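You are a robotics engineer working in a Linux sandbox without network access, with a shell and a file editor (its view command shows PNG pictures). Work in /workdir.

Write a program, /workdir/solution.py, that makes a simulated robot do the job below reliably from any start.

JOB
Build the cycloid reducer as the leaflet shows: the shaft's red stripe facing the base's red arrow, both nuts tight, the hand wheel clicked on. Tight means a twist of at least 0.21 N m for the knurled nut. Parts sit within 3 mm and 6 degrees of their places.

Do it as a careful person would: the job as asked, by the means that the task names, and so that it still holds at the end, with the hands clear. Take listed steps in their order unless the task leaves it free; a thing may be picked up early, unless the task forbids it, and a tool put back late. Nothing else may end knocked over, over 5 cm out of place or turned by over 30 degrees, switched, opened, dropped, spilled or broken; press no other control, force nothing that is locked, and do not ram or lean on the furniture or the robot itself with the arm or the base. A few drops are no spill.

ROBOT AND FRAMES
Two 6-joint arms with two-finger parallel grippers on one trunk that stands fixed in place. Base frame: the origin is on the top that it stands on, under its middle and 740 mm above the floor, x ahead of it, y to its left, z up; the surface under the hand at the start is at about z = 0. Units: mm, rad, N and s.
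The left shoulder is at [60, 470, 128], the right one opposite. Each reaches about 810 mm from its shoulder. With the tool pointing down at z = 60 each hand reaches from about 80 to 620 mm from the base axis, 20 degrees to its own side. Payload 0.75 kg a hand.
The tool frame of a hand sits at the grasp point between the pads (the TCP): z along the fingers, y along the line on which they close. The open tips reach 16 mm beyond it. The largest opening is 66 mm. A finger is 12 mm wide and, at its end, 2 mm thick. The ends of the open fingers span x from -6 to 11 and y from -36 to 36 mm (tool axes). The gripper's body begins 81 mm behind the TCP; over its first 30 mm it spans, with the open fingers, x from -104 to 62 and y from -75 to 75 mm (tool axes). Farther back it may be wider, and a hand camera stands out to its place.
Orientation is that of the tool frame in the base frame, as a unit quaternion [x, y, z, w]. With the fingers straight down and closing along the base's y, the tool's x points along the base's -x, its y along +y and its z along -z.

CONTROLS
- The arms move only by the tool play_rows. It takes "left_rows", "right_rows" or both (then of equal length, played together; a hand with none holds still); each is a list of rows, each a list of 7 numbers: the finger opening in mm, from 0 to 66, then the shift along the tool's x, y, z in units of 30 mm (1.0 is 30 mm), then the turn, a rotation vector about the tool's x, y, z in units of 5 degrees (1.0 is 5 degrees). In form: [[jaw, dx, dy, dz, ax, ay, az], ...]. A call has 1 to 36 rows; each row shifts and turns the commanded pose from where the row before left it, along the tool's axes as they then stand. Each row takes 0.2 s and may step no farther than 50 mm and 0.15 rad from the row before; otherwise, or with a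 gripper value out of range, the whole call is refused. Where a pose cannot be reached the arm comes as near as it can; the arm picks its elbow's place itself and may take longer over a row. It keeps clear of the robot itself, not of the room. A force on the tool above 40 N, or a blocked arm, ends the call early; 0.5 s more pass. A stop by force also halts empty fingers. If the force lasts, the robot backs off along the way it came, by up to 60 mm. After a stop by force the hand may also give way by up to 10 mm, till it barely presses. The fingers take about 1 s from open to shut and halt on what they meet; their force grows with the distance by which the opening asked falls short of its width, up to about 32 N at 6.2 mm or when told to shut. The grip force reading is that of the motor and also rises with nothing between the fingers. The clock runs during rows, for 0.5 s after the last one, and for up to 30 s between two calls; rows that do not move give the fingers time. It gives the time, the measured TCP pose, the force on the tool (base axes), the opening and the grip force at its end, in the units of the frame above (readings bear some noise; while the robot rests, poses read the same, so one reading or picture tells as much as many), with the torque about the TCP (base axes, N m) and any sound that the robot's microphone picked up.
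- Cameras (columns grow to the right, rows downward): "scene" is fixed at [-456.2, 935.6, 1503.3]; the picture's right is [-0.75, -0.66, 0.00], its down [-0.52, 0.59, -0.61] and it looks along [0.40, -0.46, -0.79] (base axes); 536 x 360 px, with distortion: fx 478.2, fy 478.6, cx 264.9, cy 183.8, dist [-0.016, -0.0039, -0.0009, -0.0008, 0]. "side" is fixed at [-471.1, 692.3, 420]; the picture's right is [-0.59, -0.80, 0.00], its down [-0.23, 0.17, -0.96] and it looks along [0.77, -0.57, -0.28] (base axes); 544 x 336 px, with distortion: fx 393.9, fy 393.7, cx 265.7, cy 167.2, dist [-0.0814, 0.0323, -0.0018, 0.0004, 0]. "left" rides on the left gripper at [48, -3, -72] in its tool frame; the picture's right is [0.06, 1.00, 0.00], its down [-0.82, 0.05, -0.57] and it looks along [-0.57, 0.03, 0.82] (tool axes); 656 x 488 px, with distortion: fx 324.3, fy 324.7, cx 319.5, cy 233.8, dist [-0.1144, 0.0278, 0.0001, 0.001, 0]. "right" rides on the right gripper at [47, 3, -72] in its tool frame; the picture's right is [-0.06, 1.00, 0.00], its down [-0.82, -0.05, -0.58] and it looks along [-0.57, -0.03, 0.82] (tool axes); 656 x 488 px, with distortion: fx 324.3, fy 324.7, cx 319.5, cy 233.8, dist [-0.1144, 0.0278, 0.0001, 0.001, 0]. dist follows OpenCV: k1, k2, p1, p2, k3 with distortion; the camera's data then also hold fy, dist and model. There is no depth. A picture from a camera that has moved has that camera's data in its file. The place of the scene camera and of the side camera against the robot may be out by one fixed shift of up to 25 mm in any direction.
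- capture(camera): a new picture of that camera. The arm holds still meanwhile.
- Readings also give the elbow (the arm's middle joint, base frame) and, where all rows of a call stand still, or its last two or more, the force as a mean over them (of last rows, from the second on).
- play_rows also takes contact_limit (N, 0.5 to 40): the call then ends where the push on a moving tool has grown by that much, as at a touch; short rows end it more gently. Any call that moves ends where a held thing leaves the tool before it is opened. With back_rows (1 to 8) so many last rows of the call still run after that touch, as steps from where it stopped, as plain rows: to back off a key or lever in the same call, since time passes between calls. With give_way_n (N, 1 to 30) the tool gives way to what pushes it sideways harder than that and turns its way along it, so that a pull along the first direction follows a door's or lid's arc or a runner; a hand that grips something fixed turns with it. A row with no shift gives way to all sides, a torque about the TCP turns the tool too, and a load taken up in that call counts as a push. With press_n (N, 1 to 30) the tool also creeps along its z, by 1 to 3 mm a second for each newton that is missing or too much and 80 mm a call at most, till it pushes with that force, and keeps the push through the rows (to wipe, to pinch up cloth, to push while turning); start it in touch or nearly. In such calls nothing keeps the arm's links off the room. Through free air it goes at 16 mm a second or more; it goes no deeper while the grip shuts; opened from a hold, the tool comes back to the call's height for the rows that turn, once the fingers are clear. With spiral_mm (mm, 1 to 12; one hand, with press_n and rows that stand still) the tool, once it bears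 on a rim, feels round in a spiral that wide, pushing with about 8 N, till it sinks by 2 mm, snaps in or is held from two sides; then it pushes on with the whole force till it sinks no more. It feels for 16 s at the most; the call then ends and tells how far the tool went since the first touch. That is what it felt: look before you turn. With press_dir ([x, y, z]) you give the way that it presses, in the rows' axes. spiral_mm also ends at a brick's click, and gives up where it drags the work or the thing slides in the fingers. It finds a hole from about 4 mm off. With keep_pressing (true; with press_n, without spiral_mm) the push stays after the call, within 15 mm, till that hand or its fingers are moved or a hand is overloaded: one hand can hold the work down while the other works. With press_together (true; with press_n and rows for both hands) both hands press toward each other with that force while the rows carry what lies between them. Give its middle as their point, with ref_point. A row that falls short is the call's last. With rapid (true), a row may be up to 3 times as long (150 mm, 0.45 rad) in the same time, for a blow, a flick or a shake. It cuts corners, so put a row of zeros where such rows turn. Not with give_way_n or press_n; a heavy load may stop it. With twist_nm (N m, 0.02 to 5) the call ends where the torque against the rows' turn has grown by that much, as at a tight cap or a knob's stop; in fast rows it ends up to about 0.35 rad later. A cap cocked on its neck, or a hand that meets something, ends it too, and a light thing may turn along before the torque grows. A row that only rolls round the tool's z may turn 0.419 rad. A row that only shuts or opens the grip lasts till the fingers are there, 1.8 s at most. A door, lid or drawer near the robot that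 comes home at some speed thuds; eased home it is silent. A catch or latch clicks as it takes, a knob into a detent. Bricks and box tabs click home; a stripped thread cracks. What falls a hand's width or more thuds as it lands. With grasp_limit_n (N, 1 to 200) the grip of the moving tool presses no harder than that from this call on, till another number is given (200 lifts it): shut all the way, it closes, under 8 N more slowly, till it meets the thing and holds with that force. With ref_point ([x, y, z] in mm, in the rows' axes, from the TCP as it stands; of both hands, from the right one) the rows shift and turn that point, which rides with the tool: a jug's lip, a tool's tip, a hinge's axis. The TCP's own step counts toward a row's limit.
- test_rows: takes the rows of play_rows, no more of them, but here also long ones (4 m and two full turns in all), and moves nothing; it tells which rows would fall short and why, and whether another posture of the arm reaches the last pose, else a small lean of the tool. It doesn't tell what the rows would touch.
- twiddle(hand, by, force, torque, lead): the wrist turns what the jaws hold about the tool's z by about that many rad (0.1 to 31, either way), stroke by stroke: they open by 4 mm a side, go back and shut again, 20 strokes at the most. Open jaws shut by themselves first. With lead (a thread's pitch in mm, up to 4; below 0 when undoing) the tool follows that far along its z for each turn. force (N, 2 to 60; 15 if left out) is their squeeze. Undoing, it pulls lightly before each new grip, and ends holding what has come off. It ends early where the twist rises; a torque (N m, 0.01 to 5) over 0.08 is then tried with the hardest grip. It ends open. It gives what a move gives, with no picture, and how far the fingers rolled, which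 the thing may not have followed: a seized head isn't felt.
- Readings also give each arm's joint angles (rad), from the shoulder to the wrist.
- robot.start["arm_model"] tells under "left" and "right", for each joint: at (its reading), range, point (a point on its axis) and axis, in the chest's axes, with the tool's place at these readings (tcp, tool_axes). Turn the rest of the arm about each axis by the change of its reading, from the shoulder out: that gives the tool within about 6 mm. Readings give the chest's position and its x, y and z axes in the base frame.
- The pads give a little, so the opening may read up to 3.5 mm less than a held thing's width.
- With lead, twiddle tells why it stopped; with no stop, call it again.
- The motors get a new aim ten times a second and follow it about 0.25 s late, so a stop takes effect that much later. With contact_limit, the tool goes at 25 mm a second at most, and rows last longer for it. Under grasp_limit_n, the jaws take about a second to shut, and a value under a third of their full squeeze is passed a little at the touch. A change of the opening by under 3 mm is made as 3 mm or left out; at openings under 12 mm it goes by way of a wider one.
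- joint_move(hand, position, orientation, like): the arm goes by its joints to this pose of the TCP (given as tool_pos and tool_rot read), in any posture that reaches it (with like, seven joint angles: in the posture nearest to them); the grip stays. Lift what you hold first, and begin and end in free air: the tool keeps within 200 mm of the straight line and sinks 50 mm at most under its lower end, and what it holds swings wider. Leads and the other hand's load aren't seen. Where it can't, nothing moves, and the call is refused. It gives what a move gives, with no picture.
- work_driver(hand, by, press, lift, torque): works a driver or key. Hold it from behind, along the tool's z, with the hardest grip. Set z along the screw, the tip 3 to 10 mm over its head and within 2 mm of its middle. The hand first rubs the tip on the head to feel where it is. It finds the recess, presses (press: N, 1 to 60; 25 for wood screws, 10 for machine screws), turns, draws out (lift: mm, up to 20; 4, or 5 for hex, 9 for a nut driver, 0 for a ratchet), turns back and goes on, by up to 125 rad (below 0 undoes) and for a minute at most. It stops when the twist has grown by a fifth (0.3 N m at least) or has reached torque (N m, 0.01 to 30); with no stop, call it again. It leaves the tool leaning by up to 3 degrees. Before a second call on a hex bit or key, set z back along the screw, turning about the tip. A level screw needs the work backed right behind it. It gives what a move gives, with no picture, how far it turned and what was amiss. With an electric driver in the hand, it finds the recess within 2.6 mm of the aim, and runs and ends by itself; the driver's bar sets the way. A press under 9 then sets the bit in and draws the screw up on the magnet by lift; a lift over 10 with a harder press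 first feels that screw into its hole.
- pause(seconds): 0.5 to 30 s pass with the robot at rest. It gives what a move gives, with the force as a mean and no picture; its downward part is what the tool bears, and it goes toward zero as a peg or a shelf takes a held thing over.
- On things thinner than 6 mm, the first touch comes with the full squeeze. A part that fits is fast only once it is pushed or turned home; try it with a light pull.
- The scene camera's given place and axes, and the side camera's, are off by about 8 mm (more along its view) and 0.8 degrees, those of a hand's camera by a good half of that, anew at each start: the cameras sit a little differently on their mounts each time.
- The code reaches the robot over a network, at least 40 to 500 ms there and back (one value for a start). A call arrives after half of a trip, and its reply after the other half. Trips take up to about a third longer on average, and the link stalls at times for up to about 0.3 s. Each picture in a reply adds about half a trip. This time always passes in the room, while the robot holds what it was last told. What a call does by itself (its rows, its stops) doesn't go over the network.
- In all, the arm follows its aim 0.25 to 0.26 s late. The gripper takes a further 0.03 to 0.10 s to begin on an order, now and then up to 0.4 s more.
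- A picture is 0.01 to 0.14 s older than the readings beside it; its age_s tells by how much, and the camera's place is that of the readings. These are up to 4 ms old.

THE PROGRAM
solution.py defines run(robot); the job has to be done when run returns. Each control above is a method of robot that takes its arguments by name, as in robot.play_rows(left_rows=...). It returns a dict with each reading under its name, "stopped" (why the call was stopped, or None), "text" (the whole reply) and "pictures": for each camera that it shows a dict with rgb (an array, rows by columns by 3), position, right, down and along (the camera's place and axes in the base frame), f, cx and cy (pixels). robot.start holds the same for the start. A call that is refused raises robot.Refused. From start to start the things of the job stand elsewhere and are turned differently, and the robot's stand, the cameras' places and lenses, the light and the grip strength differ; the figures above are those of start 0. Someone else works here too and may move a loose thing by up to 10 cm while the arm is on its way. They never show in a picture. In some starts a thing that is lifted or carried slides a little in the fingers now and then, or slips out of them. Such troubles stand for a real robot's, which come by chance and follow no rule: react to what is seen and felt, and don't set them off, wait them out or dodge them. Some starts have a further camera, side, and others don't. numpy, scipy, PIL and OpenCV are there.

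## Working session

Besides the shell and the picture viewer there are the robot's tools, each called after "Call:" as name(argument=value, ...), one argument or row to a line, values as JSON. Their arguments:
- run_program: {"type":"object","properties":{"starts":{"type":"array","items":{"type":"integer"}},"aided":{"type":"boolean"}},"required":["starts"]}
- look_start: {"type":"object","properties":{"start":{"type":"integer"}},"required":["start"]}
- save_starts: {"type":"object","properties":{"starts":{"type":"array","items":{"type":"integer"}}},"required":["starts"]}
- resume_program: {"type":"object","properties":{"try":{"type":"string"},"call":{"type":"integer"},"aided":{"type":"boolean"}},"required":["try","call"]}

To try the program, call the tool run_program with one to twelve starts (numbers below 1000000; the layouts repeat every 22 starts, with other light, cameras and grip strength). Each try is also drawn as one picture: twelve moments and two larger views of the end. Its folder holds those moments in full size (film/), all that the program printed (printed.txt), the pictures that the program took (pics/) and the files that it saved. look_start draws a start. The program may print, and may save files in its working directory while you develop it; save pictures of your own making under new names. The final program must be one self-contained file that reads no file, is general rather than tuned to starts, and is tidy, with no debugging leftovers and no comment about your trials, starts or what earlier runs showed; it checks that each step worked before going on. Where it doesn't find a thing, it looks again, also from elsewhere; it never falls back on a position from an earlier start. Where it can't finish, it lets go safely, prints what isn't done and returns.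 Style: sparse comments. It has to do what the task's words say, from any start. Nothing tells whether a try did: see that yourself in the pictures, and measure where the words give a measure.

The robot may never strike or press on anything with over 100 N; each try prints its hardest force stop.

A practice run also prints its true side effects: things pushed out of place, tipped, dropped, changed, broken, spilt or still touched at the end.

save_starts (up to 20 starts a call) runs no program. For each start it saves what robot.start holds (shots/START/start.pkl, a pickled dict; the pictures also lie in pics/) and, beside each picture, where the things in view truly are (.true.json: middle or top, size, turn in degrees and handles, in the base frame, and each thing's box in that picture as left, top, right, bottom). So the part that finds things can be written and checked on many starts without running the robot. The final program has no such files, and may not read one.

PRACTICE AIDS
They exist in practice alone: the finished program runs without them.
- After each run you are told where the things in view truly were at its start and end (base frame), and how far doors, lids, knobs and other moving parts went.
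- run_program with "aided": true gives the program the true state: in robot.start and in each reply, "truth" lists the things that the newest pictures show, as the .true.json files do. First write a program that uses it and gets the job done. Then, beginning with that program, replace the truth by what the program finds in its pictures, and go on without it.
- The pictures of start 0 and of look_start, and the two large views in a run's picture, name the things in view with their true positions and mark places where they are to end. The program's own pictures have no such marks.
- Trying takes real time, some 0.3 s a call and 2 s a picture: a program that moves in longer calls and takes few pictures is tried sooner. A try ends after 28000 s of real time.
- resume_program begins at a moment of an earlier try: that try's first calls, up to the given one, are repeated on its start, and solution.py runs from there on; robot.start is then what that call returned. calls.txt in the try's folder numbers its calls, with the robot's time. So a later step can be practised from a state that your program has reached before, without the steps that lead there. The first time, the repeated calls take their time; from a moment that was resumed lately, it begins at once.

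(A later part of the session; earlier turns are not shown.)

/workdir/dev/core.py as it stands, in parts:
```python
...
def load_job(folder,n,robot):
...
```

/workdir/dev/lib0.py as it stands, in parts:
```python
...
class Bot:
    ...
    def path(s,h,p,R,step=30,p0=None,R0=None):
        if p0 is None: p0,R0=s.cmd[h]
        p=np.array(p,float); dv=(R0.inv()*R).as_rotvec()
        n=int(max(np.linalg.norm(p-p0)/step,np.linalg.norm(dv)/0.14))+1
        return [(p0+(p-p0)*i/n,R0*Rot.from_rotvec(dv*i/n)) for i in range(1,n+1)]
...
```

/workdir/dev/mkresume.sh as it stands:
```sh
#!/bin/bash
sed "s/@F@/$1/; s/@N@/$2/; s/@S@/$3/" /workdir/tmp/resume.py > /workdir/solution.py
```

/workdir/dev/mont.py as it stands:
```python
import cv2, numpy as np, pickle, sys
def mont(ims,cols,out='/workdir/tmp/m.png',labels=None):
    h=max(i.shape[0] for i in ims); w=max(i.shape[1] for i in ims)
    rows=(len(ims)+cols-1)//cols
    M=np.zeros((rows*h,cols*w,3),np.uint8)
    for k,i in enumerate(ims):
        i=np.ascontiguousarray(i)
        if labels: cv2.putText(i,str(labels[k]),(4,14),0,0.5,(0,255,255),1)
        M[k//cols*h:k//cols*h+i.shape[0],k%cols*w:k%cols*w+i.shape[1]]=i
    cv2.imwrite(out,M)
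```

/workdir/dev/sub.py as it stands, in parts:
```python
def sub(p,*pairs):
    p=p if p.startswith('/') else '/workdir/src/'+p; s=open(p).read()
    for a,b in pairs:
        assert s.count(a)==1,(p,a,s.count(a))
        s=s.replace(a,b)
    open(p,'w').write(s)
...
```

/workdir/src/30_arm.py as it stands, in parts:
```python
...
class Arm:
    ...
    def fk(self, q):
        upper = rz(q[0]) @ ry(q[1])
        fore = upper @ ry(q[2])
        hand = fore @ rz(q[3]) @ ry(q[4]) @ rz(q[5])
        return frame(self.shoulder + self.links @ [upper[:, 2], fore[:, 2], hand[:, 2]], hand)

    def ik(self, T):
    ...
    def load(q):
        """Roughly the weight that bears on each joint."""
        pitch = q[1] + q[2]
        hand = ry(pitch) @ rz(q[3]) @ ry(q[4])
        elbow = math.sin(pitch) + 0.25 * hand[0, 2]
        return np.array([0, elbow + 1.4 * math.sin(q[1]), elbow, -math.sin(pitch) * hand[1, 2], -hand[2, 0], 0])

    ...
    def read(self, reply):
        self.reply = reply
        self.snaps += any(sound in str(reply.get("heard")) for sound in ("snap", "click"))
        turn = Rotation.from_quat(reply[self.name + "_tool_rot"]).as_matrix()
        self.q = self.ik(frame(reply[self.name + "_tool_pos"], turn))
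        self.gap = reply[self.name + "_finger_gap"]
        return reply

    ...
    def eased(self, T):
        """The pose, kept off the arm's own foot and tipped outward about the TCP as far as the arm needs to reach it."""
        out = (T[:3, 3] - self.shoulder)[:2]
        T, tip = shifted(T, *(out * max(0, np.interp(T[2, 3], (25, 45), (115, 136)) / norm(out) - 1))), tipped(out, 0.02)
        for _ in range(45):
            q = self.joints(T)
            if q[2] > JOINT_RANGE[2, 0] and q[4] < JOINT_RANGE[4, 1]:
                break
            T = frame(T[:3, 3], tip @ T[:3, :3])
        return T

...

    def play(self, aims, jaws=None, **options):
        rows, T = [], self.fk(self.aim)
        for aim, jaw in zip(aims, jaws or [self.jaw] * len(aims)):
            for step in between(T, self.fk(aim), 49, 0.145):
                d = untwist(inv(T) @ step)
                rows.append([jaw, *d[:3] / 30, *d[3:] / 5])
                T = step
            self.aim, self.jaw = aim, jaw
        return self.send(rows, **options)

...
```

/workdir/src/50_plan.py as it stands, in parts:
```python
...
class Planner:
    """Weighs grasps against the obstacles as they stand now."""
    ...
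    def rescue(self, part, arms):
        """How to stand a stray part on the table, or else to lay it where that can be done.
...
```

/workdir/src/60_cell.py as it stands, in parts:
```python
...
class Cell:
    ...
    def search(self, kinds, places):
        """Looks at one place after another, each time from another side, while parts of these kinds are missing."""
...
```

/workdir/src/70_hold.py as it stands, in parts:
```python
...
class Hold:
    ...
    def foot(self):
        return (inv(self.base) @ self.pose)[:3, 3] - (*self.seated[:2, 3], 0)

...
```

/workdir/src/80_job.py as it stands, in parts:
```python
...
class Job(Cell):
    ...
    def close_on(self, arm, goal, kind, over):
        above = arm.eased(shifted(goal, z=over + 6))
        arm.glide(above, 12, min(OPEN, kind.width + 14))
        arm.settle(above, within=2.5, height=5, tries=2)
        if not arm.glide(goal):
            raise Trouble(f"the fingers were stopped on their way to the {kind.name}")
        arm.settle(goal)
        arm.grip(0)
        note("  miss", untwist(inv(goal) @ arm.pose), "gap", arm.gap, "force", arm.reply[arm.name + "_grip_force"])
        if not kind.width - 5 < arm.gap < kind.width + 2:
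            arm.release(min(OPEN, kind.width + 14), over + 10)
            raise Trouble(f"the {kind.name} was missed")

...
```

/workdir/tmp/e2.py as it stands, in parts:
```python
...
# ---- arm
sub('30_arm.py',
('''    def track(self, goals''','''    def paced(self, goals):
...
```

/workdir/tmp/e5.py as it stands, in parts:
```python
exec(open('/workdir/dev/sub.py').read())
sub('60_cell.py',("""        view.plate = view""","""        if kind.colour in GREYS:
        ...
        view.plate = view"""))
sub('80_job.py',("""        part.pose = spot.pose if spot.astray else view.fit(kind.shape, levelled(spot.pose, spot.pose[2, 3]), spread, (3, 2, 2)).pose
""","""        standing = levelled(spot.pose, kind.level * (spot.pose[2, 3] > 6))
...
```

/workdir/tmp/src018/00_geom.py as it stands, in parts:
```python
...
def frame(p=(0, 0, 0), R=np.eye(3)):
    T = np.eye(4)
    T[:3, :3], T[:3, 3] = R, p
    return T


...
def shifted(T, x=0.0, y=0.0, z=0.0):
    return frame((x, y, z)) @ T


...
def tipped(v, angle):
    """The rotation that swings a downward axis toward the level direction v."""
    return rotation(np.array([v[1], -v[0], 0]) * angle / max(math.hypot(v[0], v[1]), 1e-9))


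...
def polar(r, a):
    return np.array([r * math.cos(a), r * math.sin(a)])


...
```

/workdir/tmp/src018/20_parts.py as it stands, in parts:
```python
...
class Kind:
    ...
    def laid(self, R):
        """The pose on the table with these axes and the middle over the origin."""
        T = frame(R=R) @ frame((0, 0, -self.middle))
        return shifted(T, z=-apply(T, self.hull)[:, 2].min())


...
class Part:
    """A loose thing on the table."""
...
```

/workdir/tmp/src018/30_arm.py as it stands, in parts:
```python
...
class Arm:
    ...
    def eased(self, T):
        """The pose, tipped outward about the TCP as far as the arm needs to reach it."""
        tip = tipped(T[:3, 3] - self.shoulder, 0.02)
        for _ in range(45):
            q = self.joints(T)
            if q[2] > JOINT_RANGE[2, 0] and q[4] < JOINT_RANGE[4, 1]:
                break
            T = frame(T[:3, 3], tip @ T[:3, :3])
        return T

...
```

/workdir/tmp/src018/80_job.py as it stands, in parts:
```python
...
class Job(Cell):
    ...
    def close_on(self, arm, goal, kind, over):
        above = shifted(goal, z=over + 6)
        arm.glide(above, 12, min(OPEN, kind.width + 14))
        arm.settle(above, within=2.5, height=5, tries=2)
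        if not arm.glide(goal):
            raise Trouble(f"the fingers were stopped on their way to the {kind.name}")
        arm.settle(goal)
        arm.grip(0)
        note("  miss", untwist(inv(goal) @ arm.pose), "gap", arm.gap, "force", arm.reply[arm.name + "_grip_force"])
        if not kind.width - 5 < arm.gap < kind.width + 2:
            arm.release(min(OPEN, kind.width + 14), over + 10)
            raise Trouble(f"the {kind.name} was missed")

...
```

```bash
cd /workdir; python - <<'E'
import pickle,re
out=pickle.load(open('runs/022_start152/guard.pkl','rb')); tab={}
for *key,z,rs,t in out:
    m=re.search(r'\(row (\d+): ([^;]*); short by ([\d.]+)',t)
    tab.setdefault(tuple(key),[]).append('  - ' if not m else f'{rs[int(m[1])-1]:3d}{" " if "body" in m[2] else "*"}')
print(' '*21,*(f'{z:3d} ' for z in (15,22,30,40,55,75,95,110,125)))
for k,v in tab.items(): print(f'{str(k):21s}',*v)
E
```

```text
                       15   22   30   40   55   75   95  110  125 
('right', -45, -30)   115  118  121  124  127  127  124    -    - 
('right', -45, -40)   112  115  121  127  127  127  121    -    - 
('right', -30, -30)   112  115  118  121  124  124  121    -    - 
('right', -30, -40)   109  112  118  124  124  124  118    -    - 
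('right', -15, -30)   115  118  121  124  127  127  124    -    - 
('right', -15, -40)   112  115  121  127  127  127  121    -    - 
('right', 0, -30)     112  115  118  121  124  124  121    -    - 
('right', 0, -40)     109  112  118  124  124  124  118    -    - 
('right', 15, -30)    112  115  118  124  124  124  121    -    - 
('right', 15, -40)    109  115  121  127  127  127  118    -    - 
('right', 30, -30)    112  112  118  121  124  124  118    -    - 
('right', 30, -40)    109  112  118  124  124  124  115    -    - 
('right', 45, -30)    112  115  118  124  124  124  118    -    - 
('right', 45, -40)    109  115  118  124  124  124  118    -    - 
('right', 60, -30)    112  115  118  121  124  124  118    -    - 
('right', 60, -40)    109  115  118  124  124  124  118    -    - 
('right', 75, -30)    109  109  112  118  118  118  118    -    - 
('right', 75, -40)    106  109  115  121  121  121  115    -    - 
('right', 90, -30)    109  112  115  121  121  121  121    -    - 
('right', 90, -40)    106  112  115  121  124  124  121    -    - 
('right', 105, -30)   109  112  115  121  121  121  121    -    - 
('right', 105, -40)   106  112  115  124  124  124  121    -    - 
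('right', 120, -30)   109  112  115  118  121  121  121  103    - 
('right', 120, -40)   106  109  115  121  121  121  121  103    - 
('left', -45, -30)    115  118  121  124  127  127  124    -    - 
('left', -45, -40)    112  115  121  127  127  127  121    -    - 
('left', 0, -30)      112  115  118  121  124  124  121    -    - 
('left', 0, -40)      109  112  118  124  124  124  121    -    - 
('left', 45, -30)     112  115  118  124  124  124  121    -    - 
('left', 45, -40)     109  115  118  127  127  127  118    -    - 
('left', 90, -30)     109  112  115  118  121  121  121    -    - 
('left', 90, -40)     106  109  115  121  121  121  121    -    - 
```

```bash
cd /workdir; python - <<'E'
exec(open('dev/sub.py').read())
sub('30_arm.py',('''        """The pose, kept off the arm's own foot and tipped outward about the TCP as far as the arm needs to reach it."""
        out = (T[:3, 3] - self.shoulder)[:2]
        T, tip = shifted(T, *(out * max(0, np.interp(T[2, 3], (25, 45), (115, 136)) / norm(out) - 1))), tipped(out, 0.02)
''','''        """The pose, tipped outward about the TCP as far as the arm needs to reach it."""
        tip = tipped(T[:3, 3] - self.shoulder, 0.02)
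'''),('''    def play(self, aims, jaws=None, **options):
        rows, T = [], self.fk(self.aim)
        for aim, jaw in zip(aims, jaws or [self.jaw] * len(aims)):
''','''    def allowed(self, aim):
        """The aim, moved out of the space that the robot guards round this arm's foot."""
        T = self.fk(aim)
        out = (T[:3, 3] - self.shoulder)[:2]
        short = np.interp(T[2, 3], (15, 40), (116, 132)) / norm(out) - 1
        return aim if short <= 0 else self.ik(shifted(T, *(short * out)))

    def play(self, aims, jaws=None, **options):
        rows, T = [], self.fk(self.aim)
        for aim, jaw in zip(map(self.allowed, aims), jaws or [self.jaw] * len(aims)):
'''))
sub('80_job.py',('above = arm.eased(shifted(goal, z=over + 6))','above = shifted(goal, z=over + 6)'))
E
ls runs/021_start152/job26*; dev/mkresume.sh 021_start152 264 30
```

```text
runs/021_start152/job264.pkl
runs/021_start152/job266.pkl
runs/021_start152/job268.pkl
runs/021_start152/job269.pkl
```

```bash
cd /workdir; head -3 runs/021_start152/calls.txt | cut -c1-200; tail -3 runs/021_start152/calls.txt | cut -c1-200; wc -l runs/021_start152/calls.txt
```

```text
1 1.3 s joint_move
2 6.4 s play_rows
3 7.4 s joint_move
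277 688.7 s play_rows
278 692.2 s joint_move
279 698.3 s play_rows
279 runs/021_start152/calls.txt
```

Call:
resume_program(
  try="021_start152",
  call=264,
)

```text
start 152: the program ran to its end; ended at 1475 s after 362 calls; force stops 0; side effects: none; picture: runs/023_start152/film.png
truly, at the start (base frame, mm): reducer base middle [278.0, -92.0, 44.0], turned -95.0 degrees; ball bearing middle [451.0, -96.0, 9.0], turned 31.0 degrees; cam shaft middle [409.0, -35.0, 44.0], turned 84.0 degrees; brass roller middle [440.0, -381.0, 9.0], turned 148.0 degrees; brass roller middle [131.0, -90.0, 9.0], turned -27.0 degrees; brass roller middle [395.0, -112.0, 9.0], turned 82.0 degrees; brass roller middle [256.0, -471.0, 9.0], turned -37.0 degrees; brass roller middle [175.0, -478.0, 9.0], turned 34.0 degrees; brass roller middle [266.0, -405.0, 9.0], turned 73.0 degrees; brass roller middle [61.0, -124.0, 9.0], turned -118.0 degrees; brass roller middle [384.0, -440.0, 9.0], turned 129.0 degrees; cam bush middle [441.0, 28.0, 12.0], turned -14.0 degrees; lobed disc middle [324.0, 415.0, 12.0], turned -161.0 degrees; spacer tube middle [163.0, -28.0, 24.0], turned -102.0 degrees; spacer tube middle [450.0, 95.0, 24.0], turned -166.0 degrees; bridge bar middle [340.0, -360.0, 17.0], turned -90.0 degrees
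truly, at the end (base frame, mm): reducer base middle [277.0, -93.0, 44.0], turned -96.0 degrees; ball bearing middle [283.0, -93.0, 23.0], turned -131.0 degrees; cam shaft middle [280.0, -93.0, 60.0], turned -94.0 degrees; brass roller middle [333.0, -98.0, 41.0], turned 179.0 degrees; brass roller middle [322.0, -61.0, 41.0], turned -48.0 degrees; brass roller middle [288.0, -43.0, 41.0], turned 114.0 degrees; brass roller middle [244.0, -125.0, 41.0], turned 22.0 degrees; brass roller middle [315.0, -132.0, 41.0], turned 131.0 degrees; brass roller middle [278.0, -143.0, 41.0], turned 118.0 degrees; brass roller middle [251.0, -54.0, 41.0], turned -117.0 degrees; brass roller middle [233.0, -88.0, 41.0], turned 161.0 degrees; cam bush middle [280.0, -93.0, 47.0], turned -3.0 degrees; lobed disc middle [279.0, -94.0, 47.0], turned 160.0 degrees; spacer tube middle [276.0, -173.0, 38.0], turned -114.0 degrees; bridge bar middle [283.0, -93.0, 67.0], turned -96.0 degrees; flanged guide middle [283.0, -93.0, 73.0], turned -84.0 degrees
```

```bash
cd /workdir; f=$(ls -d runs/023_*); head -22 $f/notes.txt | cut -c1-150; grep -E "TROUBLE|tighten|press |push |STOP|HIGH|BLOCKED|landed|rescue|stray" $f/notes.txt | sed -E 's/np.float64\(([^)]*)\)/\1/g' | cut -c1-200 | head -40
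```

```text
[264] relay 18.18 1000.0 [180.  20.]
[266] pick roller right off [0.7  2.71] merit 0.72 lean 15.36 z -0.93
[266]   move [  0. -40.] 14.82
[266] REPLAN
[266] == state 266
[268] pick roller right off [ 0.07 -1.18] merit 0.82 lean 0.85 z -0.86
[268] == state 268
[268] relay 18.03 1000.0 [ 100. -120.]
[270] pick roller right off [0.54 1.27] merit 0.67 lean 0.0 z -0.49
[270]   move [  0. -30.] 14.65
[271]     settle [9.27 0.14] -1.31 [ 0.01 -0.48 -0.09]
[272]     settle [7.34 0.01] -2.75 [ 0.08  0.32 -0.11]
[274]     settle [0.85 0.1 ] -0.35 [-0.06  0.27 -0.08]
[275]   miss [-0.8   0.01  0.01 -0.13  0.33  0.18] gap 12.8 force 22.8
[277]   held [ 0.1   0.02 -0.22 -0.03  0.91  0.  ] 1.0 35
[279]   set down [-2.42 -0.44  1.65 -0.13  0.34  0.09] [0.5, 6.3, 8.5]
[282] == state 282
[284] pick roller right off [0.64 0.38] merit 0.88 lean 0.0 z 0.08
[284]   move [90.  0.] 3.38
[285]     settle [-0.39 -2.5 ] -3.86 [ 0.08  0.02 -0.12]
[286]     settle [ 0.48 -0.13] -2.3 [ 0.31  0.04 -0.04]
[287]     settle [ 0.02 -2.27] -2.79 [-0.17  0.05  0.02]
[332] STOP time_s: 800.8 | left_force: [-2.3, -0.9, -2.1] | left_wrist_torque: [0.09, -0.29, 0.02] | right_force: [-2.1, 0.3, -2.6] | right_wrist_torque: [-0.09, -0.11, 0.02] | left joints allow a tur
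[332] TROUBLE the left arm was stopped on its way: stopped in row 8 (left hand): the held thing left the tool; the commanded pose is now the measured one
[425] STOP time_s: 1012.0 | left_force: [-1.8, -0.4, -0.7] | left_wrist_torque: [0.09, -0.06, 0.04] | right_force: [-4.2, -5.2, -4.7] | right_wrist_torque: [0.26, -0.3, 0.01] | right joints allow a tu
[425] TROUBLE the right arm was stopped on its way: stopped in row 15 (right hand): the held thing left the tool; the commanded pose is now the measured one
[428] stray? bar [ 345.37 -213.48] 0.75 lean 1.43
[537]   tighten [0, 0.35] 26.1
[588]   tighten [0, 0.36] 26.1
[620]   press 10 [5.4, 7.4, 17.0] None [-2.89  0.63 90.41]
[621]   press 20 [4.8, 4.3, 26.3] snap [-4.02  1.71 89.48]
```

```bash
cd /workdir; ls runs/023_start152/film | tr '\n' ' '; grep -E "^\[(33[2-9]|34[0-2]|42[5-9]|43[0-9]|44[0-5])\]" runs/023_start152/notes.txt | grep -v settle | cut -c1-130
```

```text
00_148s.png 01_186s.png 02_233s.png 03_280s.png 04_355s.png 05_445s.png 06_568s.png 07_701s.png 08_869s.png 09_1019s.png 10_1255s.png 11_1475s.png [332] STOP time_s: 800.8 | left_force: [-2.3, -0.9, -2.1] | left_wrist_torque: [0.09, -0.29, 0.02] | right_force: [-2.1, 0.3, -2.6
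[332] TROUBLE the left arm was stopped on its way: stopped in row 8 (left hand): the held thing left the tool; the commanded pose 
[332] == state 332
[332] == state 332
[335] found disc [317.93 421.55] 0.86 lean 0.0
[338]   shaft 3.01 [ 0.13 -0.12  0.25  0.    0.    3.01] 0.98 50 base 0.69
[341] pick disc left off [ 0.5  -0.96] merit 0.69 lean 0.0 z 0.23
[341]   move [345.  20.] 9.05
[425] STOP time_s: 1012.0 | left_force: [-1.8, -0.4, -0.7] | left_wrist_torque: [0.09, -0.06, 0.04] | right_force: [-4.2, -5.2, -4
[425] TROUBLE the right arm was stopped on its way: stopped in row 15 (right hand): the held thing left the tool; the commanded po
[425] == state 425
[425] == state 425
[428] stray? bar [ 345.37 -213.48] 0.75 lean 1.43
[430] pick bar right off [-1.09  1.6 ] merit 0.67 lean 0.0 z 14.98
[430]   move [79.98  0.  ] 7.97
[434]   miss [ 0.32  0.36  0.33 -0.17  0.21 -0.12] gap 35.7 force 23.1
[436]   held [ 0.95 -0.03 -1.54  0.08 -1.09  0.18] 0.96 108
[436]   base [-0.61  0.08  0.33 -0.19  0.1  -0.16] 0.75 253
[436]   foot [ -0.01  -2.06 113.89] [0.3, 3.0, -2.4]
[440]   held [-0.   -0.02  0.05 -0.01  0.02 -0.  ] 0.94 108
[440]   base [ 0.04 -0.21 -0.15 -0.22 -0.04  0.01] 0.76 290
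[440]   foot [ 3.3  -2.28 92.02] [-1.7, -3.6, -4.2]
[440]   lined up [ 3.3  -2.28 92.02] cost 0.3
```

View /workdir/runs/023_start152/film.png

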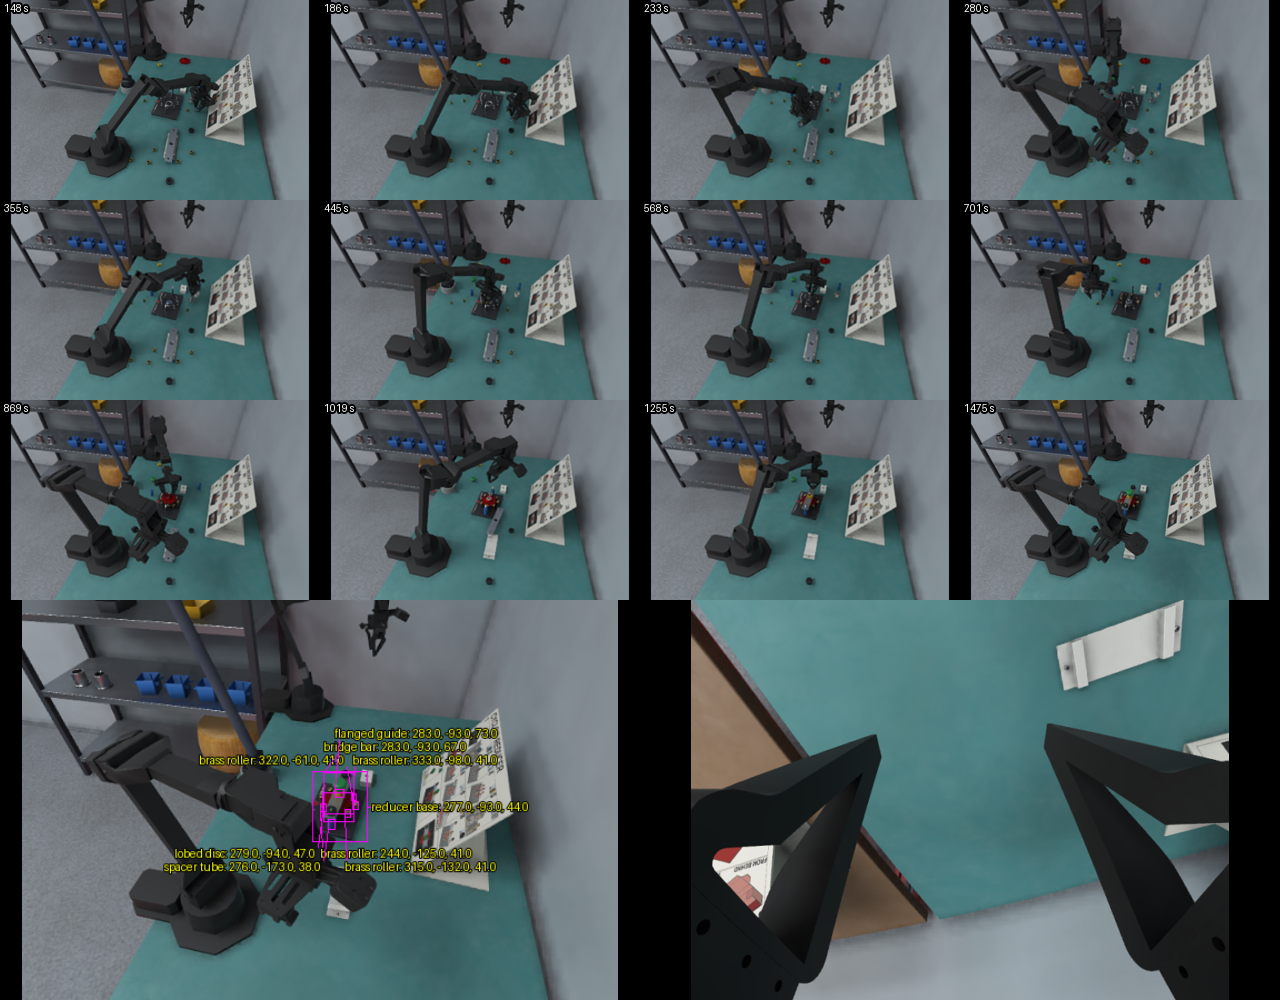

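```bash
cd /workdir; cat > tmp/a20.py <<'E'
import sys,os; sys.path.insert(0,'/workdir/dev')
from core import *
job=load_job('runs/021_start152',59,None); arm=job.arms[1]; job.loose=[]; job.base=None; job.fixed=job.fixed[:13]; out=[]
import core; core.note=lambda *a: out.append(a[1])
for kind in (BEARING,ROLLER,TUBE,NUT,WHEEL,SHAFT):
    for turn in (0,180,40,90):
        row=[]
        for r in (220,280,340,400,460,520):
            p=Part(kind,frame((*(arm.shoulder[:2]+polar(r,0.6)),0),rz(0.6+math.radians(turn)))@kind.laid(ry(math.radians(100 if kind is SHAFT else 90)))); p.tried=[(None,None)]; job.loose=[p]
            try: Planner(job).rescue(p,[arm])
            except Trouble: pass
            row.append(out[-1])
        print(kind.name,turn,*row,flush=True)
E
time python tmp/a20.py
```

```text
bearing 0 1.5 1.3 1.3 1.3 24.4 150.1
bearing 180 1.5 1.4 1.3 1.4 150.1 150.1
bearing 40 1.8 1.7 1.7 1.6 3.4 2.9
bearing 90 2.2 2.2 2.1 2.2 2.2 2.3
roller 0 3.2 3.2 3.0 3.0 150.6 150.6
roller 180 3.2 3.2 3.0 3.0 150.6 150.6
roller 40 3.4 3.5 3.3 3.3 5.6 4.3
roller 90 3.9 3.8 3.8 3.9 3.8 3.9
tube 0 2.7 2.6 2.4 2.3 3.7 150.1
tube 180 2.6 2.6 2.4 2.3 4.6 150.1
tube 40 2.9 2.7 2.6 2.7 2.7 3.9
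tube 90 3.3 3.0 3.0 3.2 3.0 3.2
nut 0 2.0 1.9 1.9 1.8 150.1 150.1
nut 180 150.1 150.1 150.1 150.1 150.1 150.1
nut 40 2.3 2.2 2.1 2.2 4.3 150.3
nut 90 2.7 2.6 2.6 2.8 2.7 2.7
wheel 0 1.6 1.6 1.5 1.4 19.6 150.1
wheel 180 150.1 150.1 150.1 150.1 150.1 150.1
wheel 40 1.8 1.7 1.7 1.8 2.1 150.3
wheel 90 2.3 2.1 2.1 2.2 2.2 2.3
shaft 0 2.1 2.0 1.8 1.8 3.5 153.0
shaft 180 150.1 150.1 150.1 150.1 150.1 150.1
shaft 40 2.1 2.2 1.9 1.9 2.1 151.5
shaft 90 2.4 2.2 2.4 2.3 2.3 2.4
real	0m31.707s
user	0m29.781s
sys	0m0.290s
```

```bash
cd /workdir; wc -l src/*.py; ls; ls dev tmp | head -100
```

```text
  101 src/00_geom.py
  252 src/10_vision.py
  137 src/20_parts.py
  267 src/30_arm.py
  100 src/40_find.py
  180 src/41_spot.py
  196 src/50_plan.py
  197 src/60_cell.py
  257 src/70_hold.py
  271 src/80_job.py
 1958 total
dev
pics
runs
shots
solution.py
src
start0
tmp
dev:
__pycache__
basem.py
core.py
dry.py
evfind.py
kin1.py
lib0.py
mkresume.sh
mksurv.py
mont.py
sub.py
vis0.py

tmp:
__pycache__
a.py
a1.py
a10.py
a11.py
a12.py
a13.py
a14.py
a15.py
a16.py
a17.py
a18.py
a19.py
a2.py
a20.py
a3.py
a4.py
a5.py
a6.py
a7.py
a8.py
a9.py
all.py
b.py
basefits.pkl
basefits2.pkl
c.py
cal9.pkl
cover.py
d.py
d0.txt
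d1.txt
d2.txt
dbg10.py
dbg8.py
driver.py
drops.py
dry.txt
e.py
e1.py
e2.py
e3.py
e4.py
e5.py
ev.py
f.py
fr.pkl
fr.py
fr2.py
fr3.py
g.py
guard.py
guardD.pkl
h.py
i.py
j.py
k.py
l.py
m.png
m2.png
mounts.pkl
n.py
o.py
o1.txt
o2.txt
o8.txt
p.py
rep.py
resume.py
route8.p
sight44.pkl
sight49.pkl
sight52.pkl
sight57.pkl
sight61.pkl
sight65.pkl
sol_build.py
src013
src015
src016
src017
src018
surv
v.png
v0.png
```

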